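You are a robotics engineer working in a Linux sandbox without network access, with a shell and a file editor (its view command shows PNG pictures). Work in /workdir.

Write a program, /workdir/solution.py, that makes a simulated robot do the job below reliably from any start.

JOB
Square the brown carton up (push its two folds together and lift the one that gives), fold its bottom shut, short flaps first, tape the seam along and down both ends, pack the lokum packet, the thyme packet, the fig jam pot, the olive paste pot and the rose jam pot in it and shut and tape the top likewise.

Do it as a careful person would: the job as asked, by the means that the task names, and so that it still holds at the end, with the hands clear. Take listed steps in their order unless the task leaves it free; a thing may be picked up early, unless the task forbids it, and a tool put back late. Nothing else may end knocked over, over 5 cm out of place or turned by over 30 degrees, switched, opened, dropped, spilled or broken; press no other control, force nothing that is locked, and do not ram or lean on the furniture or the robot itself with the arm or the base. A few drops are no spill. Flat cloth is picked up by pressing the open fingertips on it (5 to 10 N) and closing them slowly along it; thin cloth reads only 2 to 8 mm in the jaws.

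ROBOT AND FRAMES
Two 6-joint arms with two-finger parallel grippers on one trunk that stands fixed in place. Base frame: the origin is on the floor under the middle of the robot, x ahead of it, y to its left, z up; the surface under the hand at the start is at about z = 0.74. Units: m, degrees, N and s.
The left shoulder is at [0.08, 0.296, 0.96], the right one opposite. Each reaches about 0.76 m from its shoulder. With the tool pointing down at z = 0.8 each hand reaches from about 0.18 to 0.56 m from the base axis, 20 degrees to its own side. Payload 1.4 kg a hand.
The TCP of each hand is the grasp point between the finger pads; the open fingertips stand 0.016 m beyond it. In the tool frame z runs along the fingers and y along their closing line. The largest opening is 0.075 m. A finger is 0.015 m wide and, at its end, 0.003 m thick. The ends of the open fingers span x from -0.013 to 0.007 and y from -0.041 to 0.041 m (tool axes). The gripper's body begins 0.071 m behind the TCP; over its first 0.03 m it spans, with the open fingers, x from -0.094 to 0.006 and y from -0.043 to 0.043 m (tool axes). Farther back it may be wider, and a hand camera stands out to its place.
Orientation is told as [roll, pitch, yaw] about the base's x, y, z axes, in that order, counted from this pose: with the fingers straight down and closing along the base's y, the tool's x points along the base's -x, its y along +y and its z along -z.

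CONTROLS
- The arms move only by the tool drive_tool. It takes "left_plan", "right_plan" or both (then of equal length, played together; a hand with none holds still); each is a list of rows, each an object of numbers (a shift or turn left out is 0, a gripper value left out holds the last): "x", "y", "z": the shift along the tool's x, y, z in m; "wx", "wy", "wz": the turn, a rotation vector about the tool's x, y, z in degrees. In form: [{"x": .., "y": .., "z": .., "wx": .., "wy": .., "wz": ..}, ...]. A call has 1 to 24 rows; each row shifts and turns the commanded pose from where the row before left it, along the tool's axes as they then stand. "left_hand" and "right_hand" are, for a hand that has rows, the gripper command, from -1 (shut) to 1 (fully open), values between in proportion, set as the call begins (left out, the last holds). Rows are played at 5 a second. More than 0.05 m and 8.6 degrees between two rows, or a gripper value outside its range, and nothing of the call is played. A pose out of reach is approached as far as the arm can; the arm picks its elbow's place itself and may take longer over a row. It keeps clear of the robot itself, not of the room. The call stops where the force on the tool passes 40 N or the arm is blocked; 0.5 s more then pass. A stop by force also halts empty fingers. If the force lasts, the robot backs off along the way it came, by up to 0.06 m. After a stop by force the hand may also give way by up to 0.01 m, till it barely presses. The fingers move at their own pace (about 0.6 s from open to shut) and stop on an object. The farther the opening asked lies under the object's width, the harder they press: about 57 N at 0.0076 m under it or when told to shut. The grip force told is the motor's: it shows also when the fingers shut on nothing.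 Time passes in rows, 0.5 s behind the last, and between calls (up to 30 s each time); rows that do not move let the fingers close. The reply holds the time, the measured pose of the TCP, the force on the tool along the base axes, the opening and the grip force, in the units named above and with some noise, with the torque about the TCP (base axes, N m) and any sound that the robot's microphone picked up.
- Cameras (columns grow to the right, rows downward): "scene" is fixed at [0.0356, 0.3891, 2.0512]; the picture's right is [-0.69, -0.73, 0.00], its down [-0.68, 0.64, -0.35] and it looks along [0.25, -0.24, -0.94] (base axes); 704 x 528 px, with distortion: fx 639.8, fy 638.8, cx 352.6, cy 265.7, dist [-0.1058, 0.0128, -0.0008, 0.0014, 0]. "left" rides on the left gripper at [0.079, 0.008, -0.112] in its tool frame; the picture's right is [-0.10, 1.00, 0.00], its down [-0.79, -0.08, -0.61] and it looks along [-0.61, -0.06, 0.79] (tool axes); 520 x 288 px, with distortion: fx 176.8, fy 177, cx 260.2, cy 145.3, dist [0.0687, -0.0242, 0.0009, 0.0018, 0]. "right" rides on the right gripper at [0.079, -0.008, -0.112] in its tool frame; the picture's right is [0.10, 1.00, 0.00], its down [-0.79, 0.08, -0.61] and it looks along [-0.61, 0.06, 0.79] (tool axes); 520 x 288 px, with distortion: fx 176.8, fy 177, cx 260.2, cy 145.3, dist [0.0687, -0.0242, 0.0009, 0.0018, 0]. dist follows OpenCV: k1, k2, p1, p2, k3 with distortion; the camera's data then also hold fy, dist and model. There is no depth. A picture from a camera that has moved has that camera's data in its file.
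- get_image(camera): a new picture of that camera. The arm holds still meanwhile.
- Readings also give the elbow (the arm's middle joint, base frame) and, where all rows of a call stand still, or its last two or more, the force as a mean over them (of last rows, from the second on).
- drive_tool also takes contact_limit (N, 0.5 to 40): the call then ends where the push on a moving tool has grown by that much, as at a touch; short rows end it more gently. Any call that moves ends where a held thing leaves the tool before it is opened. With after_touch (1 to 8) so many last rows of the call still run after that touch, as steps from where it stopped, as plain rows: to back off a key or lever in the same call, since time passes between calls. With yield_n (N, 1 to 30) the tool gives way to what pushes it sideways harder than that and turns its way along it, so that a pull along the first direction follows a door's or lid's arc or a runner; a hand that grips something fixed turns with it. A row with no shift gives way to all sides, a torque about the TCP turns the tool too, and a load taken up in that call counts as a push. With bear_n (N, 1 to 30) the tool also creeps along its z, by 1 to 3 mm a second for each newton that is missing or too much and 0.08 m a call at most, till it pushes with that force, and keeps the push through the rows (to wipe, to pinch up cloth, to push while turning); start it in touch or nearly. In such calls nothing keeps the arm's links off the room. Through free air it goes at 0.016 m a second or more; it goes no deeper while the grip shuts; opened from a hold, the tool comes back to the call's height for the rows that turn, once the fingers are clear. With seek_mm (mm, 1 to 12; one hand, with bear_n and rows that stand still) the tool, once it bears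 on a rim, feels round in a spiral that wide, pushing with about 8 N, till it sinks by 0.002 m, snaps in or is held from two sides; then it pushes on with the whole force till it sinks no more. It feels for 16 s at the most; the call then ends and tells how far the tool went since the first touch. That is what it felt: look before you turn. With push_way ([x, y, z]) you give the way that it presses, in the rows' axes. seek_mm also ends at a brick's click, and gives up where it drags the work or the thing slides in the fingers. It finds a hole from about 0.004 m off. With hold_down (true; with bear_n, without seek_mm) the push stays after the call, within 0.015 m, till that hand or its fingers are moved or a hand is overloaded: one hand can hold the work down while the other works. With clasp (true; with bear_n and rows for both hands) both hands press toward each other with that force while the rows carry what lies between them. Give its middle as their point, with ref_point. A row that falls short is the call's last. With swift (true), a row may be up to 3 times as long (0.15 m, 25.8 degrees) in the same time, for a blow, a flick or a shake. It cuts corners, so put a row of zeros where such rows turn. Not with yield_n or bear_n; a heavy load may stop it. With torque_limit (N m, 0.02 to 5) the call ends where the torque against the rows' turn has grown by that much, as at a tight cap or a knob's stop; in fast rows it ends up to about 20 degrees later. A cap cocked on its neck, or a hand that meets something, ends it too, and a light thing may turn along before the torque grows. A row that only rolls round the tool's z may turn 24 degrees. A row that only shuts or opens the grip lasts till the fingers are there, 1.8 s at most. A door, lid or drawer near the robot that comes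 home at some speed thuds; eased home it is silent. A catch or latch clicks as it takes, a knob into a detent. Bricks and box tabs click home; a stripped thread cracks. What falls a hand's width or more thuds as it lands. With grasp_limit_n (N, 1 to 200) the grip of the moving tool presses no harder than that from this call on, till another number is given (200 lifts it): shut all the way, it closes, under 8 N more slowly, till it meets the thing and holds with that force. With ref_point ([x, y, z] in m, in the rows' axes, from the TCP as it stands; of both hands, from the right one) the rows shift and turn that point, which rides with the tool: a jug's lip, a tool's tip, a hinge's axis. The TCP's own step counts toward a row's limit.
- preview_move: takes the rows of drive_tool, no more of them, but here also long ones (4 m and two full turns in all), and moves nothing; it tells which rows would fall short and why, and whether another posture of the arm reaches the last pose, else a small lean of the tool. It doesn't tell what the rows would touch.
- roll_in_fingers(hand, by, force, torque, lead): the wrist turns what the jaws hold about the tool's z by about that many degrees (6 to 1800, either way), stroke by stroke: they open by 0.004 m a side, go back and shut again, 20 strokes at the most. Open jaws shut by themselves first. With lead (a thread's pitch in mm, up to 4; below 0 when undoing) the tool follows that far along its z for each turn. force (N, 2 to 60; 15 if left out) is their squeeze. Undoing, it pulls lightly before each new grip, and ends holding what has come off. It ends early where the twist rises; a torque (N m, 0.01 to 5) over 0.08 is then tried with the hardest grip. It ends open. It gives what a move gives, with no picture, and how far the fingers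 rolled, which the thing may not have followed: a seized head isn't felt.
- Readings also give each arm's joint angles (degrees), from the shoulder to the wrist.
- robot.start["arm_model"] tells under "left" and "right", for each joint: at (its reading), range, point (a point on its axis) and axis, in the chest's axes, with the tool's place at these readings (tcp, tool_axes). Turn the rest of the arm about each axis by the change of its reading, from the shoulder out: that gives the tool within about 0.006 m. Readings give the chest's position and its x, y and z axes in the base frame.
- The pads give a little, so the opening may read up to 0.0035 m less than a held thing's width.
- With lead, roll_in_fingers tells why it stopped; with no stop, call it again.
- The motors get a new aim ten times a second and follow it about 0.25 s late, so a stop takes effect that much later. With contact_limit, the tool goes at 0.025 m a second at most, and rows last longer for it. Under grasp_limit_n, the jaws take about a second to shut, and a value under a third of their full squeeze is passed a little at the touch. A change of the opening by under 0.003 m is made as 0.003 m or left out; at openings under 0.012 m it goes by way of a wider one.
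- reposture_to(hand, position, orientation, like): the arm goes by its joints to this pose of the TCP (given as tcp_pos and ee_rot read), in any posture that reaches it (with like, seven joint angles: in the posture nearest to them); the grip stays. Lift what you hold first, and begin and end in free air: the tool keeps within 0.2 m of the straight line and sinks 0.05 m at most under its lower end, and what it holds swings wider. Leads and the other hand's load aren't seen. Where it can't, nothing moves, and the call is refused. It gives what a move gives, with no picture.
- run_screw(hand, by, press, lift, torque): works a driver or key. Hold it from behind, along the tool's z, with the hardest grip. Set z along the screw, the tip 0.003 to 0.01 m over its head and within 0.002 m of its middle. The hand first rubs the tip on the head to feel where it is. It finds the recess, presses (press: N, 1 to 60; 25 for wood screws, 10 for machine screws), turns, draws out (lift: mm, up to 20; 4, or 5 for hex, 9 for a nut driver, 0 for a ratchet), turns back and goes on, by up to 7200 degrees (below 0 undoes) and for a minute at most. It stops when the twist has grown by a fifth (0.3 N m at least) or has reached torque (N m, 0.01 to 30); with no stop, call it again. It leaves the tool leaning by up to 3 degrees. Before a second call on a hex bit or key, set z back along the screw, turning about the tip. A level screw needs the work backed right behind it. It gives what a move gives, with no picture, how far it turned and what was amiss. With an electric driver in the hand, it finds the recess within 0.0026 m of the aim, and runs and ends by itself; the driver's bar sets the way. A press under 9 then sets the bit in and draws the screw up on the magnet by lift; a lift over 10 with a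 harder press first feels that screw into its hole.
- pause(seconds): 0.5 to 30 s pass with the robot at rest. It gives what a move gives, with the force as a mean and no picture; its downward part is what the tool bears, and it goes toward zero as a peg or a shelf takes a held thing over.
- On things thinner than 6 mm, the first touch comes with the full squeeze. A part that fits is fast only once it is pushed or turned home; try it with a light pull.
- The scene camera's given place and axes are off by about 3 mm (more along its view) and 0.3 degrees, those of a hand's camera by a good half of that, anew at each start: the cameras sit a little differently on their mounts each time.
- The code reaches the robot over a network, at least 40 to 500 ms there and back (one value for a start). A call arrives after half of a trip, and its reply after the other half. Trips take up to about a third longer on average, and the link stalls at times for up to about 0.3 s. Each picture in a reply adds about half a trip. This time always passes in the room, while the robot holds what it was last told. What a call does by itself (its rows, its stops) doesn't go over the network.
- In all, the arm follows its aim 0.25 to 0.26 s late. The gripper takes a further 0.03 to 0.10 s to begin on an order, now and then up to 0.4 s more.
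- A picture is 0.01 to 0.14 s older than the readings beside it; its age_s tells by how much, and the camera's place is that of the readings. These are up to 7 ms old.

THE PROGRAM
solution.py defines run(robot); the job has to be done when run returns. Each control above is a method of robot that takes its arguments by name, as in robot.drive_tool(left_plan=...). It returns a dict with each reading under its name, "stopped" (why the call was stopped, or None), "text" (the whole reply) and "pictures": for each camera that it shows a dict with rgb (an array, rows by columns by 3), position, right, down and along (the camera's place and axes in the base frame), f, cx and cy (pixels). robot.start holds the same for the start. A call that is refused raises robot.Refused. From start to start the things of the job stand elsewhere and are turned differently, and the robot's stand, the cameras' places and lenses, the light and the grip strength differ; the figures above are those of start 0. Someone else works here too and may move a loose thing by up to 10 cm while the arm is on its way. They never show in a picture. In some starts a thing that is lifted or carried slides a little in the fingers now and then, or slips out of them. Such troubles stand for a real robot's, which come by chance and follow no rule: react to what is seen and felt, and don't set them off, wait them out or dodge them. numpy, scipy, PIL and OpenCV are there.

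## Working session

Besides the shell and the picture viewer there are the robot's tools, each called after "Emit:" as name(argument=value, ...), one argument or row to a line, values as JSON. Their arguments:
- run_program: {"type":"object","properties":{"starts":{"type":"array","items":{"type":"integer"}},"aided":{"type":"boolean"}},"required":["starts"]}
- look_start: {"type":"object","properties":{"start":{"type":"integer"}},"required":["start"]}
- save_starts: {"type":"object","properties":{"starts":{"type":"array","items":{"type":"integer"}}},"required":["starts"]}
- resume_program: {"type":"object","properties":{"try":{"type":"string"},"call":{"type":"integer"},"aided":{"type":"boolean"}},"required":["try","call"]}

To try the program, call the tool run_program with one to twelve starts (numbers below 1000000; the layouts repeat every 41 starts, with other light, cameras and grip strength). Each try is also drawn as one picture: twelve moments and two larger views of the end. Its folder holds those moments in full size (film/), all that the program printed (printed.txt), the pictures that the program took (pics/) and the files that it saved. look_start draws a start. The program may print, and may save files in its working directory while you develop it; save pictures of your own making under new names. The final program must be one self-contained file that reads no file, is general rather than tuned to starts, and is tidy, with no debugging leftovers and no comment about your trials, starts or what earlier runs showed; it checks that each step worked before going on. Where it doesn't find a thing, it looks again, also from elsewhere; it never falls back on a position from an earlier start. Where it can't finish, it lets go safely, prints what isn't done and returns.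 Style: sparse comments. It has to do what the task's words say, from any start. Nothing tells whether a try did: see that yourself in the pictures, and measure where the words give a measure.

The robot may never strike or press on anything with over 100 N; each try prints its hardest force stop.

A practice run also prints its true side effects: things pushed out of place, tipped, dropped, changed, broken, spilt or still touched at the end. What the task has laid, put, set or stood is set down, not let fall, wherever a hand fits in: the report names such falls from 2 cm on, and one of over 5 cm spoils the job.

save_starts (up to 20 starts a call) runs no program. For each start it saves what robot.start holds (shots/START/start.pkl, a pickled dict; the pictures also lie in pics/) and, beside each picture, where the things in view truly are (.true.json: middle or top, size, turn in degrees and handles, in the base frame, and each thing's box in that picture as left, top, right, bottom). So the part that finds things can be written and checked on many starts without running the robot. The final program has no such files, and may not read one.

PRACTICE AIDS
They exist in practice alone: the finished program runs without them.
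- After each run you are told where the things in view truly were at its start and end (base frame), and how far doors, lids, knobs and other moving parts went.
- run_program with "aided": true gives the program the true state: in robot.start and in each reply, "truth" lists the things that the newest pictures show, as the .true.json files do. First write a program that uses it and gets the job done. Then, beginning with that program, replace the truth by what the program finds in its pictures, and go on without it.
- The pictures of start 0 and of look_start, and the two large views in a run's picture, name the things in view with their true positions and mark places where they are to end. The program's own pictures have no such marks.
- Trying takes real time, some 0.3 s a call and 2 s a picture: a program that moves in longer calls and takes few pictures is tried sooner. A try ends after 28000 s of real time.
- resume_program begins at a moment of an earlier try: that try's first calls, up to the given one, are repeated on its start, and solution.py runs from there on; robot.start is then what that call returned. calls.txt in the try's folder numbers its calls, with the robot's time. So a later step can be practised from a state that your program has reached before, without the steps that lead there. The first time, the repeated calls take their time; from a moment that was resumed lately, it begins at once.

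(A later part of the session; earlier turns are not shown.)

```bash
cd /workdir && cat work.py table.py
```

```text
from room import *

# ---------------------------------------------------------------- moving about and looking round

NOTHING = np.zeros((0, 4))
BENCH = np.array(list(product((0.3, 0.41, 0.52), (-0.22, -0.08, 0.06), (TABLE, TABLE + 0.15))))


def pose_of(aim):
    return aim.pose if isinstance(aim, Aim) else aim


def across(v, way):
    return v - way * (way @ v) / (way @ way + 1e-9)


def lookouts(hand, mount):
    """Postures to look from, with their cameras' places and axes."""
    rng, found = np.random.default_rng(1), []
    while len(found) < 2500:
        R = leaning(rng.uniform(-180, 180), rng.uniform(0, 75)) @ rz(rng.uniform(-180, 180))
        pose = Pose(rng.uniform((0.2, -0.2, 0.8), (0.62, 0.65, 1.1)) * V(1, SIDE[hand], 1), R)
        q, room = solve(hand, pose)
        if room > 12 and q[2] > 45 and np.linalg.norm((pose @ mount).p - V(0.06, 0.3 * SIDE[hand], 0.96)) > 0.14:
            found.append((q, (pose @ mount).p, (pose @ mount).R))
    return [np.array(column) for column in zip(*found)]


def in_sight(places, frames, points):
    """The share of the points that each hand camera shows past its own fingers."""
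    x, y, z = np.einsum('cpi,cij->jcp', points - places[:, None], frames)
    return ((z > 0.08) & (abs(x) < 1.25 * z) & (y > -0.72 * z) & (y < np.where(abs(x) < 0.55 * z, -0.1, 0.65) * z)).mean(1)


class Worker:
    def __init__(self, robot):
        self.robot, self.rig = robot, Rig(robot)
        self.arms, self.left, self.right = self.rig.arms, self.rig.left, self.rig.right
        self.eyes = Eyes(self.rig)
        self.lookouts = {hand: lookouts(hand, self.eyes.mounts[hand]) for hand in SIDE}
        self.held = {hand: NOTHING for hand in SIDE}
        self.things = {'table': [TOP], 'unknown': [(Pose((0.6, 0, TABLE)), V(0.46, 0.9, 0.07)), (Pose((0.83, -0.15, TABLE)), V(0.3, 0.5, 0.3))]}
        self.places, self.homes, self.taken, self.lost = {}, {}, {}, {}
        self.bias, self.led = dict.fromkeys(SIDE, 0), {}
        self.carton, self.or_else = None, []

    def move(self, hand, *aims, **options):
        self.bias[hand] = 0
        self.led.pop(hand, None)
        return self.rig.move(**{hand: list(aims)}, **options)

    def space(self, hand=None, skip=(), more=(), passing=()):
        """What the hand has to keep clear of, the other arm on its way included; without a hand, the room alone."""
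        boxes = [*TRUNK, *more] + [box for name, boxes in self.things.items() if name not in skip for box in boxes]
        boxes += [(on_table(*place), BULK[name]) for name, place in self.places.items() if name not in skip]
        if self.carton and 'carton' not in skip:
            boxes += self.carton.plates()
        others = [np.vstack([self.balls(other, pose_of(aim)) for aim in [self.arms[other].aim, *passing]])
                  for other in SIDE if hand not in (other, None)]
        return Space(boxes, *others)

    def balls(self, hand, pose, width=None):
        arm = self.arms[hand]
        return arm_balls(arm, arm.solve(pose), np.vstack([hand_balls(arm.width if width is None else width), self.held[hand]]))

    def margin(self, hand, aims, width, space):
        """The least of the degrees to the joints' limits and the millimetres to the room, fingertips aside."""
        arm, poses = self.arms[hand], [pose_of(aim) for aim in aims]
        room = min(arm.room(pose) for pose in poses)
        if room < 0:
            return room - 100
        return min(room, min(1000 * np.delete(space.clearance(self.balls(hand, pose, width)), FINGERTIPS).min() + 4 for pose in poses))

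    def choose(self, hand, options, aims, width=0, space=None, cost=lambda option: 0, ample=14):
        """The option whose aims the arm reaches best, or None."""
        space, best = space or self.space(skip=['carton']), (-np.inf, None, None)
        for option in sorted(options, key=cost):
            if ample - cost(option) <= best[0]:
                break
            margin = self.margin(hand, aims(option), width, space)
            best = max(best, (min(margin, ample) - cost(option), margin, option), key=lambda entry: entry[0])
        return best[2] if best[1] >= 0 else None

    def travel(self, hand, goal, width=None, skip=(), margin=0.02):
        arm = self.arms[hand]
        balls = np.vstack([hand_balls(max(arm.width, width or 0)), self.held[hand]])
        grip = {} if width is None else {hand: width}
        for _ in range(3):
            if arm.astray:
                self.rig.anchor(hand)
            way = find_way(arm, arm.solve(arm.aim.pose), arm.solve(pose_of(goal)), self.space(hand, skip), balls, margin)
            if self.move(hand, *map(arm.forward, way), joints=True, speed=0.22, spin=40, grip=grip):
                return
        raise Trouble(f'the {hand} arm is stopped on its way')

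    def approach(self, hand, options, aims, width, look, **how):
        """Goes to the first aim of the best option and looks; anew if the thing has been moved meanwhile."""
        for _ in range(4):
            option = self.choose(hand, options, aims, width, **how)
            if option is None:
                raise Trouble(f'the {hand} hand cannot get there')
            start = pose_of(aims(option)[0])
            self.travel(hand, start, width)
            look()
            if (V(*start.gap(pose_of(aims(option)[0]))) < (0.02, 15)).all():
                return option
        raise Trouble('the thing does not stay in its place')

    def reach(self, hand, pose, within=0.0015, speed=0.06):
        """Gets the fingertips to a pose in free air exactly."""
        self.move(hand, pose, speed=speed, wait=1)
        for _ in range(3):
            if np.linalg.norm(self.arms[hand].tip - pose @ TIP) > within:
                self.rig.settle(hand)

    def follow(self, speed=0.04, drag=0, **ways):
        """Takes the hands through their aims against a drag, and takes out the error across each aim's force."""
        for aims in zip(*ways.values()):
            aims, sent = dict(zip(ways, aims)), {}
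            for hand, aim in aims.items():
                step = across(aim.pose @ aim.at - self.led.get(hand, self.arms[hand].aim.pose) @ aim.at, aim.force)
                sent[hand] = Aim(aim.pose + self.bias[hand], aim.force + drag * step / max(np.linalg.norm(step), 0.005), aim.at)
            self.rig.move(**sent, speed=speed, spin=25)
            for hand, aim in aims.items():
                miss = across(aim.pose @ aim.at - self.arms[hand].pose @ aim.at, aim.force)
                self.led[hand], self.bias[hand] = aim.pose, np.clip(self.bias[hand] + 0.6 * miss, -0.015, 0.015)

    def sweep(self, pushes, angles, force, most, braces={}):
        """Takes each hand through its aims push(angle, force), adding the force that it lacks to keep up. A brace holds the carton in place."""
        def capped(f):
            return f * min(1, most / (np.linalg.norm(f) + 1e-9))

        extra = dict.fromkeys(SIDE, 0)
        for angle in angles:
            aims = {hand: push(angle, force(angle)) for hand, push in pushes.items()}
            for _ in range(3):
                added = {hand: capped(aim.force + extra[hand]) - aim.force for hand, aim in aims.items()}
                counter = -sum(aim.force for aim in aims.values()) * V(0.5, 0.5, 0)
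                added.update({hand: capped(counter + extra[hand]) for hand in braces})
                every = {**aims, **braces}
                self.rig.move(**{hand: Aim(aim.pose, aim.force + added[hand]) for hand, aim in every.items()}, speed=0.07)
                extra = {hand: added[hand] + 0.8 * self.arms[hand].lack() for hand in aims}
                extra.update({hand: added[hand] - counter + 0.8 * self.arms[hand].lack(V(1, 1, 0)) * V(1, 1, 0) for hand in braces})
                self.note('sweep', angle, every)
                lag = sum(np.linalg.norm((aim.pose @ TIP - self.arms[hand].tip) * V(1, 1, hand in aims)) for hand, aim in every.items())
                if lag < 0.007 * len(every):
                    break
            if lag > 0.012 + 0.006 * len(every):
                return False
        return True

    @lru_cache(1)
    def slide_way(self, start, goal, half, skip):
        """Places to slide a thing through, clear of the others."""
        space = self.space(skip=('table', 'carton', *skip))
        outline = box_balls(Pose((0, 0, 0.01)), V(*half[:2], 0.001), 0.012)
        start, goal = V(*start), V(*goal[:2], start[2] + wrap(goal[2] - start[2]))
        ways = []
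        for dx, dy, share in product((0, -0.03, 0.03, -0.06, 0.06), (0, -0.03, 0.03, -0.06, 0.06), (0.5, 0.15, 0.85)):
            middle = start + (goal - start) * V(0.5, 0.5, share) + V(dx, dy, 0)
            way = np.vstack([np.linspace(start, middle, 4), np.linspace(middle, goal, 4)[1:]])
            gaps = [space.clearance(placed(on_table(*place), outline)).min() for place in way]
            ways.append((np.minimum(gaps, 0.01).sum() - 0.05 * np.hypot(dx, dy) - 0.002 * abs(share - 0.5), way))
        return max(ways, key=lambda entry: entry[0])[1]

    def watch(self, hand, points, distance=0.33, unlike=(), facing=Z):
        """Takes the hand to where its camera shows the points and the arm doesn't hide them from above."""
        arm, space = self.arms[hand], self.space(hand)
        joints, places, frames = self.lookouts[hand]
        ways = points.mean(0) - places
        far = np.linalg.norm(ways, axis=1)
        score = (in_sight(places, frames, points) - 3 * abs(far - distance) + 1.5 * np.minimum(-ways @ facing / far, 0.6)
                 - 0.002 * np.abs(joints - arm.joints).max(1) + 1.5 * np.minimum(SIDE[hand] * -ways[:, 1], 0.1))
        for place in unlike:
            score += 3 * np.minimum(np.linalg.norm(places - place, axis=1), 0.2)
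        best = (-np.inf, None)
        for k in np.argsort(-score):
            if score[k] < best[0]:
                break
            balls = arm_balls(arm, joints[k], hand_balls(0))
            if space.clearance(balls).min() > 0.05:
                best = max(best, (score[k] - self.hidden(balls, points), k))
        self.travel(hand, arm.forward(joints[best[1]]), 0)

    def camera_place(self, hand):
        return self.eyes.place(hand, self.arms[hand].joints).p

    def views(self, *cameras):
        return [self.eyes.view(camera) for camera in cameras or ('scene', 'left', 'right')]

    def hidden(self, balls, points):
        """The share of the points that the balls hide from the scene camera."""
        rays = (points - self.eyes.scene.p) / np.linalg.norm(points - self.eyes.scene.p, axis=1, keepdims=True)
        return (np.linalg.norm(np.cross((balls[:, :3] - self.eyes.scene.p)[:, None], rays), axis=2) < balls[:, 3:] + 0.015).any(0).mean()

    def park(self, hand):
        """Takes the hand aside, where the arm hides the work least."""
        swings = SIDE[hand] * V(55, 75, 95, 115)
        poses = [Pose(self.arms[hand].foot + rz(swing) @ V(0.3, 0, 0.04), leaning(swing, 15)) for swing in swings]
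        costs = [self.hidden(self.balls(hand, pose, 0), BENCH) for pose in poses] + 0.003 * abs(swings)
        self.travel(hand, poses[np.argmin(costs)], None if hand in self.taken else 0, margin=0.03)

    def tour(self, hand, marks, count=12):
        """Views of the marks from postures as unlike as can be."""
        arm, space = self.arms[hand], self.space(hand)
        joints, places, frames = self.lookouts[hand]
        share = [in_sight(places, frames, points) for points in marks]
        good = np.argsort(np.maximum(np.linalg.norm(places - marks[0].mean(0), axis=1), 0.55) - np.minimum(share[0], 0.5), kind='stable')[:400]
        good = [k for k in good if space.clearance(arm_balls(arm, joints[k], hand_balls(0))).min() > 0.05]
        chosen, apart = [], np.full(len(good), 200.0)
        for _ in range(count):
            chosen.append(good[np.argmax(apart * (1 + share[0][good] + share[1][good]))])
            apart = np.minimum(apart, np.linalg.norm((joints[good] - joints[chosen[-1]]) * V(1, 1, 1, 1, 1, 0.6), axis=1))
        views = []
        while chosen:
            chosen.sort(key=lambda k: -np.abs(joints[k] - arm.joints).max())
            self.travel(hand, arm.forward(joints[chosen.pop()]), 0, margin=0.035)
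            views += self.views(hand)
        self.park(hand)
        return views

    def survey(self):
        """Finds the arms' errors. Gives the views that this took."""
        for hand in SIDE:
            self.park(hand)
        views = self.views()
        self.eyes.learn_wood(views)
        leaflet = find_leaflet(views[:1], find_front(views[:1]))
        if leaflet is not None:
            self.things['unknown'][1:] = leaflet_boxes(leaflet)
        board = on_table(*(V(0.66, -0.15, 0) if leaflet is None else leaflet))
        marks = [board @ np.array([[x, y, 1.8 * x] for x in (0.02, 0.11) for y in (-0.15, 0, 0.15)]),
                 board @ np.array([[x, y, 0] for x in (-0.3, -0.12) for y in (-0.15, 0.15)])]
        for hand in SIDE:
            views += self.tour(hand, marks)
        self.eyes.learn_wood(views)
        matches = match_features(views)
        self.eyes.calibrate(views, matches, (0.1, 0.07, 0.05, 0.03, 0.02, 0.015, 0.01, 0.007))
        self.eyes.calibrate(views, matches, (0.012, 0.009, 0.006, 0.005, 0.004, 0.004), find_flat(views))
        for arm in self.arms.values():
            arm.rebase()
        return views

    def seek(self, what, hand, finder, middle, views=None):
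        """What the finder makes of the views; where that is nothing, of wider ones from other places."""
        views = views or self.views('scene', hand)
        for radius in (0.1, 0.14, 0.18, None):
            found = finder(views)
            if found is not None:
                return found
            if radius is None:
                raise Trouble(f'the {what} is not to be seen')
            self.watch(hand, ring(V(*middle[:2], TABLE), radius, 0.03), 0.25 + radius, [self.camera_place(hand)])
            views = self.views('scene', hand)

    def locate(self, name, hand, views=None, middle=None, radius=0.14):
        middle = self.places[name] if middle is None else middle
        place = self.seek(name, hand, lambda views: find_thing(views, name, near(middle, radius)), middle, views)
        if name in self.places and name != 'tape gun':
            place[2] += 180 * round((self.places[name][2] - place[2]) / 180)
        self.places[name] = place

    def look_over(self, loose=()):
        """Finds the carton anew, from a good place to look."""
        self.watch('left', np.array([pose.p for pose, _ in self.carton.plates()]), 0.36)
        self.carton = self.seek('carton', 'left', lambda views: find_carton(views, [self.carton, *self.or_else], loose), self.carton.place)
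        self.or_else = []

    def see(self, *cameras, loose=()):
        """Finds the carton anew, from where the hands are."""
        found = find_carton(self.views(*cameras), [self.carton, *self.or_else], loose)
        if found is None:
            raise Trouble('the carton is not as expected')
        self.carton, self.or_else = found, []
from work import *

# ---------------------------------------------------------------- setting the table in order

ROLLER = V(0.142, -0.057, 0)
GUN_BALLS = np.array([[x, -0.023, 0, 0.019] for x in np.linspace(-0.14, -0.02, 6)]
                     + [[0.037 + 0.03 * cosd(a), 0.003 + 0.03 * sind(a), 0, 0.034] for a in range(0, 360, 60)]
                     + [[0.13, -0.047, -0.012, 0.022], [0.13, -0.047, 0.012, 0.022], [0.1, -0.04, 0, 0.03]])
HOLD = V(-0.003, 0, 0.006)
FLAT, FLAT_SPOTS = (0.122, 0.172), list(product((0, -0.04, 0.04), (0, -0.05, 0.05)))


def gun_grip(along, lean, flip):
    """The tool in the gun's axes; with a flip of 1 its camera faces the roller."""
    return tip_at(V(along, -0.023, -0.018), axes(V(sind(lean), 0, -cosd(lean)), x=flip * X))


TAPING_GRIP = gun_grip(-0.045, 15, 1)


def back(pose, by):
    return pose @ Pose((0, 0, -by))


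def carried(place, start, goal):
    """Where a place gets to on a thing that goes from start to goal."""
    return place_of(on_table(*goal) @ on_table(*start).inv() @ on_table(*place))


def good_grips(name, place):
    """The ways to take a good, as azimuth and lean; a packet's azimuth counts from its length."""
    radial = heading(place[:2] - V(0.06, 0.3))
    return list(product(radial + np.arange(-105, 106, 15) if GOODS[name][2] else (0, 180), range(0, 36, 5)))


def good_grip(name, place, azimuth, lean):
    """Packets are taken beyond their middle, so that the hand stays clear of the carton's near wall."""
    _, half, is_round = GOODS[name]
    azimuth += place[2] * (not is_round)
    point = standing_good(name, place).p + (half[2] - 0.011) * Z + 0.018 * (not is_round) * rz(azimuth)[:, 0]
    return tip_at(point, leaning(azimuth, lean), HOLD)


class Tidier(Worker):
    def look_round(self):
        views = self.survey()
        self.front = find_front(views)
        leaflet = self.seek('leaflet', 'right', lambda views: find_leaflet(views, self.front), V(self.front + 0.42, -0.15), views)
        self.things['unknown'][1:], self.things['leaflet'] = [], leaflet_boxes(leaflet)
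        self.rear = leaflet[0] + (leaflet[1] + 0.08) * np.tan(np.radians(leaflet[2]))
        self.carton = flat_carton(self.seek('carton', 'right', find_flat, V(self.front + 0.2, -0.2), views))
        self.locate('tape gun', 'right', views, V(self.front + 0.25, -0.55), 0.27)
        self.locate('lokum packet', 'left', views, V(self.front + 0.28, 0.2), 0.36)
        self.ground = chart(views + self.find_goods(self.places['lokum packet'], GOODS, views), 'wood', 0)
        for place, half in [(self.carton.place, V(0.12, 0.17)), *((place, BULK[name]) for name, place in self.places.items())]:
            self.ground[(abs(on_table(*place).inv() @ GRID)[..., :2] < half[:2] + 0.012).all(-1)] = 1
        del self.things['unknown']
        self.plan_spots()

    def find_goods(self, middle, names, views=()):
        """Finds the tray and these goods on it. Gives the new views that this took."""
        self.watch('left', ring(V(*middle[:2], TABLE), 0.15, 0.03), 0.36)
        close = self.views('scene', 'left')
        self.locate('tray', 'left', [*views, *close], middle, 0.12)
        for name in names:
            self.locate(name, 'left', close, self.places['tray'], 0.13)
        return close

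    def on_tray(self):
        frame = on_table(*self.places['tray']).inv()
        return [name for name in GOODS if name in self.places and (abs(frame @ V(*self.places[name][:2], TABLE)) < TRAY).all()]

    def plan_spots(self):
        self.flat_spot = V(min(self.rear - 0.125, max(0.44, self.front + 0.155)), -0.09, 0)
        self.fold_spot = V(max(self.front + 0.09, 0.41), -0.12, 0)
        x, y, *turns = (np.interp(self.rear, (0.51, 0.55, 0.6), values) for values in (
            (0.38, 0.418, 0.422), (-0.065, -0.08, -0.08), (45, 55, 56), (39, 45, 46), (63, 58, 58)))
        self.tape_spots = {'open': V(x, y, turns[0]), 'sealed': V(x, y, turns[1])}
        self.turn_spot = V(x + 0.003, -0.11, turns[2])
        x = max(self.front + 0.075, 0.37)
        y = 0.3 - np.sqrt(0.467 ** 2 - (x - 0.06) ** 2)
        self.pack_spot = V(x, y, heading(V(x - 0.06, y - 0.3)) + 90)

    def spots(self, name, turns, skip=(), more=()):
        """Places for a thing on the bare table, clear of the others and of the work on the carton; the nearest first."""
        here, half = self.places[name], BULK[name]
        work = [(on_table(*self.flat_spot), V(0.135, 0.19, 0.1)), (on_table(*self.tape_spots['sealed']), V(0.09, 0.16, 0.1)),
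                (on_table(*self.pack_spot), V(0.085, 0.115, 0.1))]
        others, work = self.space(skip=('table', name, *skip)), Space([*work, *more])
        footprint = box_balls(Pose((0, 0, 0.01)), V(*half[:2], 0.001), 0.012)
        shifts = np.arange(-0.3, 0.31, 0.02)
        for shift in sorted(product(shifts, shifts, turns), key=lambda d: np.hypot(d[0], d[1]) + 0.0006 * abs(d[2])):
            balls = placed(on_table(*here + shift), footprint)
            if lookup(self.ground, (balls[None, :, 1::-1] - GRID[0, 0, 1::-1]) / CELL).clip(-0.5, 0.5).mean() > 0.36:
                if work.clearance(balls).min() > -0.004 and others.clearance(balls).min() > 0.002:
                    yield here + shift

    def lift(self, hand, name, balls, height):
        arm = self.arms[hand]
        self.homes.setdefault(name, self.places[name])
        self.taken[hand], self.held[hand], arm.carries = (name, self.places.pop(name), arm.aim.pose), balls, arm.width
        self.move(hand, arm.aim.pose + height * Z, speed=0.08)

    def put_down(self, hand):
        """Puts what the hand carries back where it took it."""
        arm, (name, place, pose) = self.arms[hand], self.taken[hand]
        self.travel(hand, pose + 0.08 * Z, skip=['tray'])
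        self.move(hand, pose + 0.012 * Z, speed=0.1)
        self.move(hand, pose, speed=0.03)
        self.unload(hand)
        self.places[name] = place
        self.move(hand, pose - 0.002 * Z, speed=0.03)
        self.rig.jaws(hand, max(0.06, arm.width + 0.02))
        self.move(hand, pose + 0.07 * Z)

    def unload(self, hand):
        self.arms[hand].load, self.arms[hand].carries, self.held[hand] = None, 0, NOTHING
        return self.taken.pop(hand)[0]

    def slide(self, hand, name, goal, grips, grip, width, least, along=()):
        """Pinches a loose thing and slides it to a place, with the things along that stand on it."""
        def aims(option):
            way = self.slide_way(tuple(self.places[name]), tuple(goal), tuple(BULK[name]), (name, *along))
            poses = [on_table(*place) @ grip(*option) for place in way]
            return [poses[0] + 0.06 * Z, *poses, poses[-1] + 0.06 * Z]

        def look():
            before = self.places[name]
            self.locate(name, hand)
            for other in along:
                self.places[other] = carried(self.places[other], before, self.places[name])

        for attempt in range(5):
            miss = self.places[name] - goal
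            if np.hypot(*miss[:2]) < 0.018 and abs(wrap(miss[2])) < 7:
                return
            if attempt == 4:
                raise Trouble(f'the {name} does not get to its place')
            way = aims(self.approach(hand, grips(), aims, width, look, space=self.space(hand, (name, *along)), cost=lambda option: 0.1 * abs(option[1])))
            self.reach(hand, way[1] + 0.02 * Z)
            self.reach(hand, way[1], speed=0.04)
            start = self.places[name]
            self.homes.setdefault(name, start)
            if self.rig.jaws(hand, 0, 40) > least:
                hold = self.arms[hand].pose
                with suppress(Slipped):
                    self.follow(0.08, **{hand: [Aim(pose, 0.5 * Z) for pose in way[2:-1] + way[-2:-1]]})
                    self.move(hand, way[-2] + self.bias[hand] / 2)
                end = place_of(self.arms[hand].pose @ hold.inv() @ on_table(*start))
                for other in (name, *along):
                    self.places[other] = carried(self.places[other], start, end)
            self.rig.jaws(hand, width)
            self.move(hand, self.arms[hand].aim.pose + 0.06 * Z, speed=0.1)
            look()

    def slide_gun(self, goal):
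        grips = list(product((-0.05, -0.08, -0.11), (10, 25, 35, 45), (-1, 1)))
        self.slide('right', 'tape gun', goal, lambda: grips, lambda *way: Pose(0.029 * Z) @ gun_grip(*way), 0.06, 0.015)

    def slide_tray(self, goal):
        def grip(wall, lean, along, flip):
            return Pose(R=rz(wall)) @ tip_at(V(TRAY[wall % 180 // 90] - 0.002, along, 0.006), rx(lean) @ rz(90 * flip) @ DOWN)

        def grips():
            frame, goods = on_table(*self.places['tray']), Space([TOP] + [(on_table(*self.places[name]), BULK[name]) for name in inside])
            ways = [(wall, lean, along * (TRAY[1 - wall % 180 // 90] - 0.025), flip) for wall in range(0, 360, 90)
                    for lean in range(-45, 46, 15) for along in (0, -0.5, 0.5, -1, 1) for flip in (1, -1)]
            return [way for way in ways if np.delete(goods.clearance(placed(frame @ grip(*way), hand_balls(0.024))), FINGERTIPS).min() > -0.003
                    and all(np.linalg.norm((frame @ grip(*way)).p[:2] - self.places[name][:2]) > 0.045 for name in inside)]

        inside = self.on_tray()
        self.slide('left', 'tray', goal, grips, grip, 0.024, 0.0008, inside)

    def clear_tray(self):
        """Brings the goods within reach and the tray out of the way, also of the left camera when the carton is turned over."""
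        def in_reach(place, most):
            goods = {name: carried(self.places[name], self.places['tray'], place) for name in self.on_tray()}
            return all(any(self.left.room(good_grip(name, at, *way)) > 8 for way in good_grips(name, at) if way[1] == most - 10 * (not GOODS[name][2]))
                       for name, at in goods.items())

        camera = [(on_table(*spot) @ Pose((0.2, 0.085, 0)), V(0.035, 0.045, 0.1)) for spot in (self.turn_spot, self.tape_spots['open'])]
        for count in (2, 1, 0):
            for place in self.spots('tray', range(-90, 91, 15), self.on_tray(), camera[:count]):
                if in_reach(place, 30):
                    return self.slide_tray(place)
        raise Trouble('there is no room for the tray')

    def drag(self, goal, height, spots, half):
        """Drags the carton along, without turning it, with the open fingertips pressed on it."""
        def aims(option):
            x, y, roll, lean = option
            way = self.slide_way(tuple(self.carton.place), (*goal[:2], self.carton.place[2]), half, ())
            poses = [on_table(*place) @ tip_at(V(x, y, height), leaning(roll, lean)) for place in way]
            return [poses[0] + 0.07 * Z, *poses, poses[-1] + 0.05 * Z]

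        options = [(*spot, roll, lean) for spot in spots for roll in range(0, 360, 30) for lean in (0, 15, 30)]
        for attempt in range(6):
            if np.hypot(*(self.carton.place - goal)[:2]) < 0.012 + 0.003 * attempt:
                return
            way = aims(self.approach('right', options, aims, 0.075, lambda: self.see('scene', 'right'),
                                     cost=lambda option: 100 * np.hypot(*option[:2]) + 0.15 * option[3]))
            self.move('right', way[1] + 0.012 * Z, speed=0.1)
            self.move('right', way[1], Aim(way[1], -8 * Z), speed=0.04, wait=1)
            touch = self.right.tip
            self.follow(0.07, 2.5, right=[Aim(pose, -8 * Z) for pose in way[2:-1] + way[-2:-1]])
            self.carton = self.carton.but(self.carton.place + (self.right.tip - touch) * V(1, 1, 0))
            self.move('right', Aim(self.right.pose, -4 * Z), self.right.pose + 0.07 * Z, speed=0.1)
            self.see('scene', 'right')
        raise Trouble('the carton does not get to its place')

    def spin_flat(self, goal):
        """Slides and turns the flat carton under the fingertips of both hands."""
        def aims(hand, option):
            way = self.slide_way(tuple(self.carton.place), tuple(goal), FLAT, ())
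            point = rz(-way[:, 2].mean()) @ V(0, 0.095 * SIDE[hand], 0.009)
            poses = [tip_at(on_table(*place) @ point, leaning(*option)) for place in way]
            return [poses[0] + 0.06 * Z, *poses, poses[-1] + 0.05 * Z]

        chosen = {}
        self.park('right')
        for hand in SIDE:
            options = list(product(-SIDE[hand] * np.arange(10, 91, 20), (10, 20, 30, 40)))
            space = self.space(hand, ['carton'], passing=aims('left', chosen['left']) if chosen else ())
            chosen[hand] = self.approach(hand, options, partial(aims, hand), 0, lambda: self.see('scene', hand), space=space,
                                         cost=lambda option: 0.2 * option[1] - 0.03 * abs(option[0]) + 3)
        ways = {hand: aims(hand, option) for hand, option in chosen.items()}
        self.rig.move(**{hand: way[1] + 0.012 * Z for hand, way in ways.items()}, speed=0.1)
        self.rig.move(**{hand: [way[1], Aim(way[1], -6 * Z)] for hand, way in ways.items()}, speed=0.04, wait=1)
        self.follow(0.07, 2.5, **{hand: [Aim(pose, -6 * Z) for pose in way[2:-1] + way[-2:-1]] for hand, way in ways.items()})
        self.rig.move(**{hand: [Aim(arm.pose, -3 * Z), arm.pose + 0.06 * Z] for hand, arm in self.arms.items()}, speed=0.1)
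        self.carton = self.carton.but(goal)
        self.see()

    def place_flat(self):
        """Brings the flat carton to its spot; one that lies askew is turned where there is room for that."""
        def worth(shift):
            gaps = [space.clearance(placed(on_table(*(self.flat_spot + shift)[:2], yaw), outline)).min() for yaw in np.linspace(yaws, 0, 7)]
            return min(*gaps, 0.008) - 0.1 * np.linalg.norm(shift)

        space, outline = self.space(skip=('table', 'carton')), box_balls(Pose((0, 0, 0.01)), V(*FLAT, 0.001), 0.012)
        for _ in range(8):
            yaws = wrap(self.carton.place[2])
            spot = self.flat_spot + max((V(x, y, 0) for x in np.arange(0, -0.11, -0.02) for y in (0, -0.02, -0.04)), key=worth)
            if abs(yaws) < 7:
                self.park('left')
                return self.drag(self.flat_spot, 0.008, FLAT_SPOTS, FLAT)
            if np.hypot(*(self.carton.place - spot)[:2]) > 0.04:
                self.park('left')
                self.drag(spot, 0.008, FLAT_SPOTS, FLAT)
            self.spin_flat(V(*spot[:2], self.carton.place[2] - 50 * np.sign(yaws)) if abs(yaws) > 60 else self.flat_spot + V(0, 0, self.carton.place[2] - yaws))
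        raise Trouble('the flat carton does not turn')
```

```bash
cd /workdir && cat sight.py room.py
```

```text
from plan import *

# ---------------------------------------------------------------- pictures

CORNERS = np.array([[a, b, c] for a in (-1, 1) for b in (-1, 1) for c in (-1, 1)], float)


def tones(rgb):
    """Brightness, redness and yellowness."""
    r, g, b = np.moveaxis(np.log(rgb + np.float32(3)), -1, 0)
    return np.stack([(r + g + b) / 3, r - b, g - (r + b) / 2], -1)


def over(x, level, soft):
    return np.clip(0.5 + (x - level) / (2 * soft), 0, 1)


def under(x, level, soft):
    return 1 - over(x, level, soft)


def card_colour(light, red, yellow):
    doubt = np.maximum(over(red, 0.4, 0.1), under(light, -1.1, 0.2))
    return 0.5 * doubt + (1 - doubt) * over(red, -0.2, 0.06) * over(yellow, 0.035, 0.025) * under(yellow, 0.22, 0.04)


# Each takes brightness, redness and yellowness, counted from those of the table.
COLOURS = {
    'card': card_colour,
    'wood': lambda light, red, yellow: over(red, -0.3, 0.06) * under(red, 0.22, 0.06) * under(abs(yellow), 0.04, 0.02),
    'pale': lambda light, red, yellow: over(light, 0.3, 0.15) * under(red, -0.2, 0.06) * under(abs(yellow - 0.04), 0.08, 0.03),
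    'white': lambda light, red, yellow: over(light, 0.66, 0.12) * under(red, -0.35, 0.05) * under(abs(yellow - 0.015), 0.04, 0.02),
    'purple': lambda light, red, yellow: under(yellow, -0.22, 0.12) * under(red, -0.25, 0.15),
    'yellow': lambda light, red, yellow: over(yellow - 0.3 * red, 0.15, 0.04) * over(red, 0.1, 0.2),
    'green': lambda light, red, yellow: over(yellow, 0.17, 0.08) * under(red - yellow, -0.5, 0.1),
    'amber': lambda light, red, yellow: over(yellow, 0.11, 0.04) * under(yellow - 0.3 * red, 0.15, 0.03) * over(red, 0.02, 0.1),
    'warm': lambda light, red, yellow: over(red, 0.19, 0.08),
    'pink': lambda light, red, yellow: under(yellow, -0.14, 0.06) * over(red, -0.3, 0.1),
    'red': lambda light, red, yellow: under(yellow, -0.18, 0.1) * over(red, 0.1, 0.15),
}
LABELLED = ('purple', 'yellow', 'green')


def lookup(image, uv, outside=0):
    flat = np.float32(uv).reshape(-1, uv.shape[-2], 2)
    out = cv2.remap(image, flat, None, cv2.INTER_LINEAR, borderValue=[outside] * 4)
    return out.reshape(uv.shape[:-1] + image.shape[2:])


class View:
    """A picture with its camera's true pose; `free` is 0 where the robot hides the room."""

    def __init__(self, camera, picture, pose, balls, wood):
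        self.camera, self.pose, self.rgb, self.wood = camera, pose, picture['rgb'], wood
        self.f = V(picture['f'], picture.get('fy', picture['f']))
        self.centre = V(picture['cx'], picture['cy'])
        self.lens = np.array(picture.get('dist', np.zeros(5)), float)
        self.matrix = np.array([[self.f[0], 0, self.centre[0]], [0, self.f[1], self.centre[1]], [0, 0, 1]])
        self.tone = tones(cv2.GaussianBlur(self.rgb.astype(np.float32), (0, 0), 0.7))
        robot = np.zeros(self.rgb.shape[:2], np.uint8)
        for ball in balls:
            ray = ball[:3] - pose.p
            if np.linalg.norm(ray) > 1.5 * ball[3] + 0.012 and ray @ pose.R[:, 2] > 0.02:
                across = axes(ray, x=V(0.36, 0.48, 0.8))[:, :2] * (1.15 * ball[3] + 0.006 + 0.012 * np.linalg.norm(ray))
                rim = self.project(ball[:3] + np.array([across @ V(cosd(a), sind(a)) for a in range(0, 360, 30)]), True)
                cv2.fillConvexPoly(robot, np.int32(rim), 1)
        grey = ndi.binary_opening(cv2.GaussianBlur(self.tone[..., 1], (0, 0), 1) < 0.3) | (self.tone[..., 0] < 2.6)
        self.free = np.float32(~ndi.binary_dilation((robot > 0) & grey, iterations=3))
        self.free[[0, 1, -2, -1]] = self.free[:, [0, 1, -2, -1]] = 0
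        self.kept = {}

    def project(self, points, clamp=False):
        local = (points - self.pose.p) @ self.pose.R
        xy = local[..., :2] / np.maximum(local[..., 2:], 1e-3)
        r2 = (xy ** 2).sum(-1, keepdims=True)
        k1, k2, p1, p2, k3 = self.lens
        near = np.minimum(r2, 3.0)
        bent = xy * (1 + near * (k1 + near * (k2 + near * k3)))
        bent = bent + (r2 < 3) * (2 * xy * (xy @ V(p2, p1))[..., None] + near * V(p2, p1))
        uv = np.clip(bent * self.f + self.centre, -4000, 4000)
        return uv if clamp else np.where(local[..., 2:] > 0.02, uv, -99)

    def rays(self, uv):
        flat = cv2.undistortPointsIter(np.float64(uv).reshape(-1, 1, 2), self.matrix, self.lens, None, None, (3, 30, 1e-9))
        local = np.column_stack([flat.reshape(-1, 2), np.ones(len(flat))])
        return local / np.linalg.norm(local, axis=1, keepdims=True)

    def vote(self, kind):
        """From -1 to 1: whether each pixel has the colour of that kind of thing."""
        if kind not in self.kept:
            tone = self.tone - self.wood[self.camera]
            if kind in ('card', 'wood'):
                tone[..., 2] = cv2.GaussianBlur(tone[..., 2], (0, 0), 1.2)
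            vote = np.float32(COLOURS[kind](*np.moveaxis(tone, -1, 0)) * 2 - 1) * self.free
            if kind in LABELLED:
                for blob in cv2.findContours(np.uint8(vote > 0.3), cv2.RETR_EXTERNAL, cv2.CHAIN_APPROX_SIMPLE)[0]:
                    if len(blob) > 6:
                        cv2.fillConvexPoly(vote, cv2.convexHull(blob), 1)
            self.kept[kind] = vote
        return self.kept[kind]

    def slopes(self):
        if 'slopes' not in self.kept:
            grain = V(0.02, 0.025, 0.02) + V(0.3, 0.6, 0.6) * np.exp(-self.tone[..., :1])
            self.kept['slopes'] = [np.float32(cv2.Sobel(self.tone, -1, *d, scale=1 / 8) / grain) for d in ((1, 0), (0, 1))]
        return self.kept['slopes']

    def contrast(self, uv, normal, offsets):
        """How strong an edge of that normal is, at each offset from each place: 0 to 1."""
        along = normal[:, ::-1] * V(-1, 1)
        grid = (uv[:, None, None] + offsets[:, None, None] * normal[:, None, None]
                + np.linspace(-3.5, 3.5, 5)[:, None] * along[:, None, None]).reshape(len(uv), -1, 2)
        across, down = (lookup(s, grid).reshape(len(uv), -1, 5, 3).mean(2) for s in self.slopes())
        power = ((across * normal[:, :1, None] + down * normal[:, 1:, None]) ** 2).sum(-1)
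        aside = ((across * along[:, :1, None] + down * along[:, 1:, None]) ** 2).sum(-1)
        free = lookup(self.free, uv[:, None] + offsets[:, None] * normal[:, None])
        return np.sqrt(power) * free * power / (power + 3 * aside + 1e-6)


# ---------------------------------------------------------------- fitting models of boxes to edges

class Boxes:
    def __init__(self, boxes):
        boxes = list(boxes)
        self.p = np.array([pose.p for pose, _ in boxes])
        self.R = np.array([pose.R for pose, _ in boxes])
        self.half = np.array([half for _, half in boxes])

    def place(self, index, local):
        return self.p[index] + np.einsum('nij,nj->ni', self.R[index], local * self.half[index])

    def corners(self):
        return self.p[:, None] + np.einsum('bij,bcj->bci', self.R, CORNERS * self.half[:, None])

    def hide(self, eye, points):
        start = np.einsum('bi,bij->bj', eye - self.p, self.R)
        way = np.einsum('ni,bij->nbj', points - eye, self.R) + 1e-12
        reach = np.abs((self.half - 0.0003) / way)
        enter, leave = (-start / way - reach).max(2), (-start / way + reach).min(2)
        return ((enter < leave) & (enter < 0.998) & (leave > 0)).any(1)

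    def outline(self, view, step=0.009):
        """Points on the boxes' contours that the view shows: box, place in it, and the edge's axis."""
        facing = np.einsum('bi,bij->bj', view.pose.p - self.p, self.R) / self.half
        found = []
        for b, half in enumerate(self.half):
            for axis in np.flatnonzero(half > step / 2):
                i, j = (axis + 1) % 3, (axis + 2) % 3
                count = int(2 * half[axis] / step)
                for s, t in ((-1, -1), (-1, 1), (1, -1), (1, 1)):
                    if (s * facing[b, i] > 1) != (t * facing[b, j] > 1):
                        part = np.empty((count, 5))
                        part[:, [i, j, 3, 4]] = s, t, b, axis
                        part[:, axis] = (2 * np.arange(count) + 1) / count - 1
                        found.append(part)
        found = np.vstack(found)
        index, local, axis = found[:, 3].astype(int), found[:, :3], found[:, 4].astype(int)
        points = self.place(index, local)
        uv = view.project(points)
        along = view.project(points + 0.002 * self.R[index, :, axis]) - uv
        size = np.linalg.norm(along, axis=1)
        keep = (lookup(view.free, uv[None])[0] > 0.99) & (size > 0.2) & (size < 20)
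        keep[keep] = ~self.hide(view.pose.p, points[keep])
        return index[keep], local[keep], uv[keep], along[keep, ::-1] * V(-1, 1) / size[keep, None]


def edge_terms(view, model, blur):
    """Contour points, how each one's shift shows in the picture, how far off an edge is seen, and the trust in that."""
    index, local, uv, normal = model.outline(view)
    if len(uv) < 5:
        return None
    pixels = max(0.8, blur * view.f[0] / np.linalg.norm(model.p.mean(0) - view.pose.p))
    offsets = np.arange(-2.5 * pixels - 1.5, 2.5 * pixels + 1.6, 0.5)
    strength = view.contrast(uv, normal, offsets)
    before, here, after = strength[:, :-2], strength[:, 1:-1], strength[:, 2:]
    peak = (here > before) & (here >= after)
    place = offsets[1:-1] + 0.25 * (before - after) / np.minimum(before + after - 2 * here, -1e-6) * peak
    weight = peak * here ** 2.5 / (here ** 2 + 1) * np.exp(-0.5 * (place / pixels) ** 2)
    total = weight.sum(1)
    trust = total / (total + 0.3)
    scale = np.sqrt(trust) / (2 * pixels)
    points = model.place(index, local)
    slope = np.column_stack([((view.project(points + 1e-4 * e) - uv) * normal).sum(1) / 1e-4 for e in np.eye(3)])
    return index, local, slope * scale[:, None], (weight * place).sum(1) / (total + 1e-9) * scale, trust


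def trusts(views, model, blur):
    """For each point of the contours in sight, how surely an edge lies there."""
    return np.array([trust for view in views if (terms := edge_terms(view, model, blur)) for trust in terms[4]])


def fit_edges(views, build, x, spread, blurs=(0.005, 0.004, 0.003, 0.002, 0.0015, 0.001, 0.001)):
    """Refines the parameters x of the boxes build(x). Also gives the share of their edges that was found."""
    prior, x = np.array(x, float), np.array(x, float)
    for blur in blurs:
        model = Boxes(build(x))
        nudged = [Boxes(build(x + 0.01 * step)) for step in np.diag(spread)]
        H, pull, found = np.eye(len(x)), (prior - x) / spread, []
        for index, local, slope, offset, trust in filter(None, (edge_terms(view, model, blur) for view in views)):
            points = model.place(index, local)
            J = 100 * np.column_stack([((other.place(index, local) - points) * slope).sum(1) for other in nudged])
            H, pull, found = H + J.T @ J, pull + J.T @ offset, found + list(trust)
        x += spread * np.linalg.solve(H, pull) * (1.4 if blur > 0.001 else 1)
    return x, np.mean(found or [0])


# ---------------------------------------------------------------- fitting coloured shapes

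def ring(centre, radius, *heights):
    a = np.arange(0, 360, 20)
    return np.vstack([np.column_stack([radius * cosd(a), radius * sind(a), 0 * a + z]) for z in heights]) + centre


def overlap(views, parts):
    """The votes inside the parts' outlines, and the pixels seen there. A part is a colour and its convex lumps."""
    votes = seen = 0
    for view, (kind, lumps) in product(views, parts):
        hulls = [uv for uv in view.project(np.array(lumps)) if (uv != -99).all()]
        if not hulls:
            continue
        low = np.int32(np.maximum(np.min(hulls, axis=(0, 1)), 0))
        high = np.int32(np.minimum(np.max(hulls, axis=(0, 1)) + 2, view.free.shape[::-1]))
        if (high > low).all():
            mask = np.zeros((high - low)[::-1], np.uint8)
            for uv in hulls:
                cv2.fillConvexPoly(mask, cv2.convexHull(np.int32(16 * (uv - low))), 1, shift=4)
            window = np.s_[low[1]:high[1], low[0]:high[0]]
            votes += cv2.sumElems(view.vote(kind)[window] * mask)[0]
            seen += cv2.sumElems(view.free[window] * mask)[0]
    return votes, seen


def climb(score, x, step, halvings=4):
    x, step = np.array(x, float), np.array(step, float)
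    best = score(x)
    for _ in range(halvings + 1):
        for _ in range(15):
            before = best
            for move in np.vstack([np.diag(step), -np.diag(step)]):
                while (new := score(x + move)) > best:
                    x, best = x + move, new
            if best == before:
                break
        step = step / 2
    return x, best


CELL = 0.004
GRID = np.stack(np.meshgrid(np.arange(0.05, 1.05, CELL), np.arange(-0.95, 0.85, CELL), [0.0], indexing='ij'), -1)[:, :, 0]


def chart(views, kind, height):
    """The votes for a colour over the table, as seen at that height."""
    points = GRID + (TABLE + height) * Z
    votes, weights = 0, 1e-4
    for view in views:
        uv, way = view.project(points), view.pose.p - points
        far = np.linalg.norm(way, axis=-1)
        weight = (np.maximum(way[..., 2], 0) / far) ** 2 * np.minimum(view.f[0] / far / 500, 1) ** 2
        votes, weights = votes + weight * lookup(view.vote(kind), uv), weights + weight * lookup(view.free, uv)
    return np.float32(votes / (weights + 0.01))


def search(layers, yaws, allowed=1):
    """Where flat patterns fit their charts best. A layer is a chart and a function from x, y to weights."""
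    x, y = np.meshgrid(*[np.arange(-62, 63) * CELL] * 2, indexing='ij')
    best = (-np.inf,)
    for yaw in yaws:
        total = 0
        for votes, pattern in layers:
            kernel = np.float32(pattern(x * cosd(yaw) + y * sind(yaw), y * cosd(yaw) - x * sind(yaw)))
            total = total + cv2.filter2D(votes, -1, kernel / np.abs(kernel).sum(), borderType=cv2.BORDER_CONSTANT)
        total = np.where(allowed, total / len(layers), -2)
        cell = np.unravel_index(total.argmax(), total.shape)
        best = max(best, (total[cell], *GRID[cell][:2], yaw))
    return V(*best[1:]), best[0]


def patch(x, y, half_x, half_y, rim=0.0):
    """1 inside a rectangle, and as much in all below 0 on a rim round it."""
    inside = (abs(x) < half_x) & (abs(y) < half_y)
    around = (abs(x) < half_x + rim) & (abs(y) < half_y + rim) & ~inside
    return inside / inside.sum() - around / max(around.sum(), 1)


def spot(x, y, radius, rim):
    inside, around = np.hypot(x, y) < radius, abs(np.hypot(x, y) - radius - rim / 2) < rim / 2
    return inside / inside.sum() - around / around.sum()
from eyes import *

# ---------------------------------------------------------------- the things on the table

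TRAY = V(0.135, 0.075, 0.008)
# Colour, half sizes, and whether it is round.
GOODS = {
    'lokum packet': ('purple', V(0.04, 0.023, 0.015), False),
    'thyme packet': ('yellow', V(0.035, 0.022, 0.017), False),
    'fig jam pot': ('amber', V(0.023, 0.023, 0.0215), True),
    'olive paste pot': ('green', V(0.023, 0.023, 0.0215), True),
    'rose jam pot': ('white', V(0.023, 0.023, 0.0215), True),
}
# Half the length, half the width, and the height.
BULK = {'tray': V(0.135, 0.075, 0.012), 'tape gun': V(0.154, 0.065, 0.058),
        **{name: half * V(0.88, 0.88, 2) + 0.004 * Z if is_round else half * V(1, 1, 2) + 0.004 * Z for name, (_, half, is_round) in GOODS.items()}}


def find_front(views):
    """The table's front edge."""
    votes = chart(views, 'wood', 0)[:, abs(GRID[0, :, 1] + 0.3) < 0.35]
    return GRID[np.cumsum(np.percentile(votes, 70, axis=1))[:80].argmin(), 0, 0]


def leaflet_face(x):
    return [(on_table(*x) @ Pose(R=ry(-61)) @ Pose((0.152, 0, 0)), V(0.152, 0.212, 0.001))]


def leaflet_boxes(x):
    return [(leaflet_face(x)[0][0], V(0.156, 0.216, 0.005)), (on_table(*x) @ Pose((0.13, 0, 0)), V(0.08, 0.216, 0.09))]


def find_leaflet(views, front):
    def foot(u, v):
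        return patch(u - 0.012, v, 0.012, 0.21) - 0.5 * patch(u + 0.012, v, 0.012, 0.21) - 0.5 * patch(u - 0.004, abs(v) - 0.23, 0.008, 0.016)

    x, score = search([(chart(views, 'pale', 0), foot)], range(-36, 37, 4), abs(GRID[..., 0] - front - 0.42) < 0.2)
    x = climb(lambda x: overlap(views, [('pale', Boxes(leaflet_face(x)).corners())])[0], x, (0.004, 0.008, 2), 1)[0]
    return fit_edges(views, leaflet_face, x, V(0.01, 0.02, 3))[0] if score > 0.3 else None


def gun_parts(pose):
    return [('pink', [pose @ (CORNERS * V(0.064, 0.011, 0.015) + V(-0.086, -0.023, 0))]),
            ('pink', [pose @ ring(V(0.037, 0.003, 0), 0.036, 0.025)])]


def lying_gun(x):
    return on_table(*x) + 0.029 * Z


def find_gun(views, allowed):
    red, warm = chart(views, 'red', 0.045), chart(views, 'warm', 0.05)
    x, score = search([(red, lambda u, v: patch(u + 0.086, v + 0.023, 0.06, 0.011, 0.012) + 0.5 * spot(u - 0.037, v - 0.003, 0.036, 0.016)),
                       (warm, lambda u, v: spot(u - 0.037, v - 0.003, 0.053, 0.016))], range(-180, 180, 6), allowed)
    if score < 0.25:
        return None
    return climb(lambda x: overlap(views, gun_parts(lying_gun(x)))[0], x, (0.004, 0.004, 2))[0]


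def good_part(name, pose):
    colour, half, is_round = GOODS[name]
    return [(colour, [pose @ (ring(V(0, 0, 0), half[0], half[2] - 0.01, half[2]) if is_round else CORNERS * half)])]


def standing_good(name, x, foot=0.004):
    return on_table(*x) + (foot + GOODS[name][1][2]) * Z


def find_good(views, name, allowed):
    colour, half, is_round = GOODS[name]
    votes = chart(views, colour, 0.002 + 2 * half[2] if is_round else 1.5 * half[2])
    x, score = search([(votes, lambda u, v: spot(u, v, half[0], 0.012) if is_round else patch(u, v, *half[:2] + 0.004, 0.016))],
                      [0] if is_round else range(0, 180, 15), allowed)
    if score < 0.2:
        return None
    fits = [climb(lambda x: overlap(views, good_part(name, standing_good(name, x)))[0], x + V(0, 0, yaw), (0.004, 0.004, 8 * (not is_round)), 3)
            for yaw in ([0] if is_round else (0, 45, 90, 135))]
    return max(fits, key=lambda fit: fit[1])[0]


def near(point, radius):
    return np.linalg.norm(GRID[..., :2] - point[:2], axis=-1) < radius


def find_tray(views, allowed):
    def plate(x):
        return [(on_table(*x) + 0.011 * Z, V(*TRAY[:2], 0.001))]

    def worth(x):
        model = Boxes(plate(x))
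        return 150 * (trusts(views, model, 0.001) - 0.5).sum() - overlap(views, [('wood', model.corners())])[0]

    x, score = search([(-chart(views, 'wood', 0.01), lambda u, v: patch(u, v, *TRAY[:2], 0.02))], range(0, 180, 4), allowed)
    if score < 0.4:
        return None
    starts = [x + rz(x[2]) @ V(u, v, 0) for u, v in ((0, 0), (0.018, 0), (-0.018, 0), (0, 0.012), (0, -0.012))]
    return max((fit_edges(views, plate, start, V(0.01, 0.01, 4))[0] for start in starts), key=worth)


def find_thing(views, name, allowed):
    return find_good(views, name, allowed) if name in GOODS else (find_tray if name == 'tray' else find_gun)(views, allowed)


def refine(views, carton, blurs=(0.005, 0.004, 0.003, 0.002, 0.0015, 0.001)):
    spread = V(0.008, 0.008, 4, 3, *[6 if carton.stance in ('open', 'sealed') and abs(angle - 90) > 3 else 1e-3 for angle in carton.state[4:]])
    return Carton(carton.stance, fit_edges(views, lambda x: Carton(carton.stance, x).plates(), carton.state, spread, blurs)[0])


def silhouette(views, carton, grown=0):
    return V(*overlap(views, [('card', Boxes((pose, half + grown) for pose, half in carton.plates()).corners())]))


def likeness(views, carton, wall=None):
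    """How well the carton explains the views, in pixels; with a wall, only its flap's edges count."""
    model, total = Boxes(carton.plates()), silhouette(views, carton)[0]
    for index, local, _, _, trust in filter(None, (edge_terms(view, model, 0.0015) for view in views)):
        counts = (index == 3 * WALLS.index(wall) + 1) & (local[:, 2] > -0.7) if wall else 0.5
        total += 80 * ((trust - 0.55) * counts).sum()
    return total


def fit_flaps(views, carton, walls):
    """Tries these flaps at all angles, on the carton as each view by itself shows it."""
    own = [refine([view], carton, (0.002, 0.0015, 0.001)) for view in views]
    for wall in walls:
        def worth(angle):
            return sum(likeness([view], one.but(**{wall: angle}), wall) for view, one in zip(views, own)) - 2 * abs(angle - carton.flaps[wall])

        angle = max(range(-6, 91, 4) if wall in ('front', 'back') else range(-48, 109, 4), key=worth)
        carton, own = carton.but(**{wall: angle}), [one.but(**{wall: angle}) for one in own]
    return refine(views, carton, (0.002, 0.0015, 0.001))


def fit_place(views, carton, loose):
    def outline(x):
        return 3 * np.linalg.norm((x - carton.state[:4]) * V(1000, 1000, 2, 2)) - silhouette(views, carton.but(x[:3], x[3]))[0]

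    def from_start(x):
        simplex = x + np.vstack([0 * x, np.diag((0.02, 0.02, 8, -12 * ('angle' in loose)))])
        x = minimize(outline, x, method='Nelder-Mead', options={'initial_simplex': simplex, 'maxfev': 90, 'fatol': 15, 'xatol': 2}).x
        return refine(views, carton.but(x[:3], x[3]))

    found = [refine(views, carton), from_start(carton.state[:4])]
    if np.linalg.norm((found[1].place - carton.place) / V(0.012, 0.012, 5)) > 1:
        starts = [carton.state[:4] + V(x, y, yaw, 0) for x, y, yaw in product(*[np.linspace(-0.1, 0.1, 9)] * 2, (0, -20, 20))]
        found += map(from_start, sorted(starts, key=outline)[:4])
    return max(found, key=partial(likeness, views))


def find_carton(views, guesses, loose=()):
    """The guess that the views bear out best, fitted to them, or None. The angles named as loose may be far off."""
    fits = []
    for guess in guesses:
        walls = [wall for wall in WALLS if wall in loose and guess.stance in ('open', 'sealed')]
        for start in (guess, guess.but(**dict.fromkeys(walls, 0)))[:1 + bool(walls)]:
            found = fit_place(views, start, loose)
            found = fit_flaps(views, found, walls) if walls else found
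            fits.append((likeness(views, found) - 2 * abs(found.state - guess.state)[4:].sum(), found))
    found = max(fits, key=lambda fit: fit[0])[1]
    edges = trusts(views, Boxes(found.plates()), 0.0015)
    return found if len(edges) > 60 and edges.mean() > 0.47 and silhouette(views, found)[0] > 0 else None


def tape_patches(carton, part):
    """Where the tape belongs on the top or on an end wall: frames with x across the tape and z out of the card."""
    if part == 'top':
        return [carton.frame @ Pose((0, y, carton.rim + CARD)) for y in (-0.07, 0, 0.07)]
    return [carton.hinge(part) @ Pose((-CARD, 0, -0.022), axes(-X, x=Y))]


def tape_contrast(view, patch):
    """How much a strip as wide as the tape stands out from the card beside it, or -1 if it is not seen."""
    xs = np.arange(-0.056, 0.057, 0.004)
    uv = view.project(patch @ np.array([[[x, y, 0] for x in xs] for y in np.linspace(-0.011, 0.011, 7)]))
    tone, free = lookup(view.tone, uv).mean(0) * V(0.5, 1, 1), lookup(view.free, uv).mean(0) > 0.8
    best = -1
    if unit(view.pose.p - patch.p) @ patch.R[:, 2] > 0.25:
        for shift in np.arange(-0.016, 0.017, 0.004):
            strip, sides = abs(xs - shift) < 0.018, [abs(xs - shift - side) < 0.006 for side in (-0.034, 0.034)]
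            steps = [np.linalg.norm(np.median(tone[strip], 0) - tone[side].mean(0)) for side in sides if free[side].all()]
            if steps and free[strip].all():
                best = max(best, min(steps))
    return best
```

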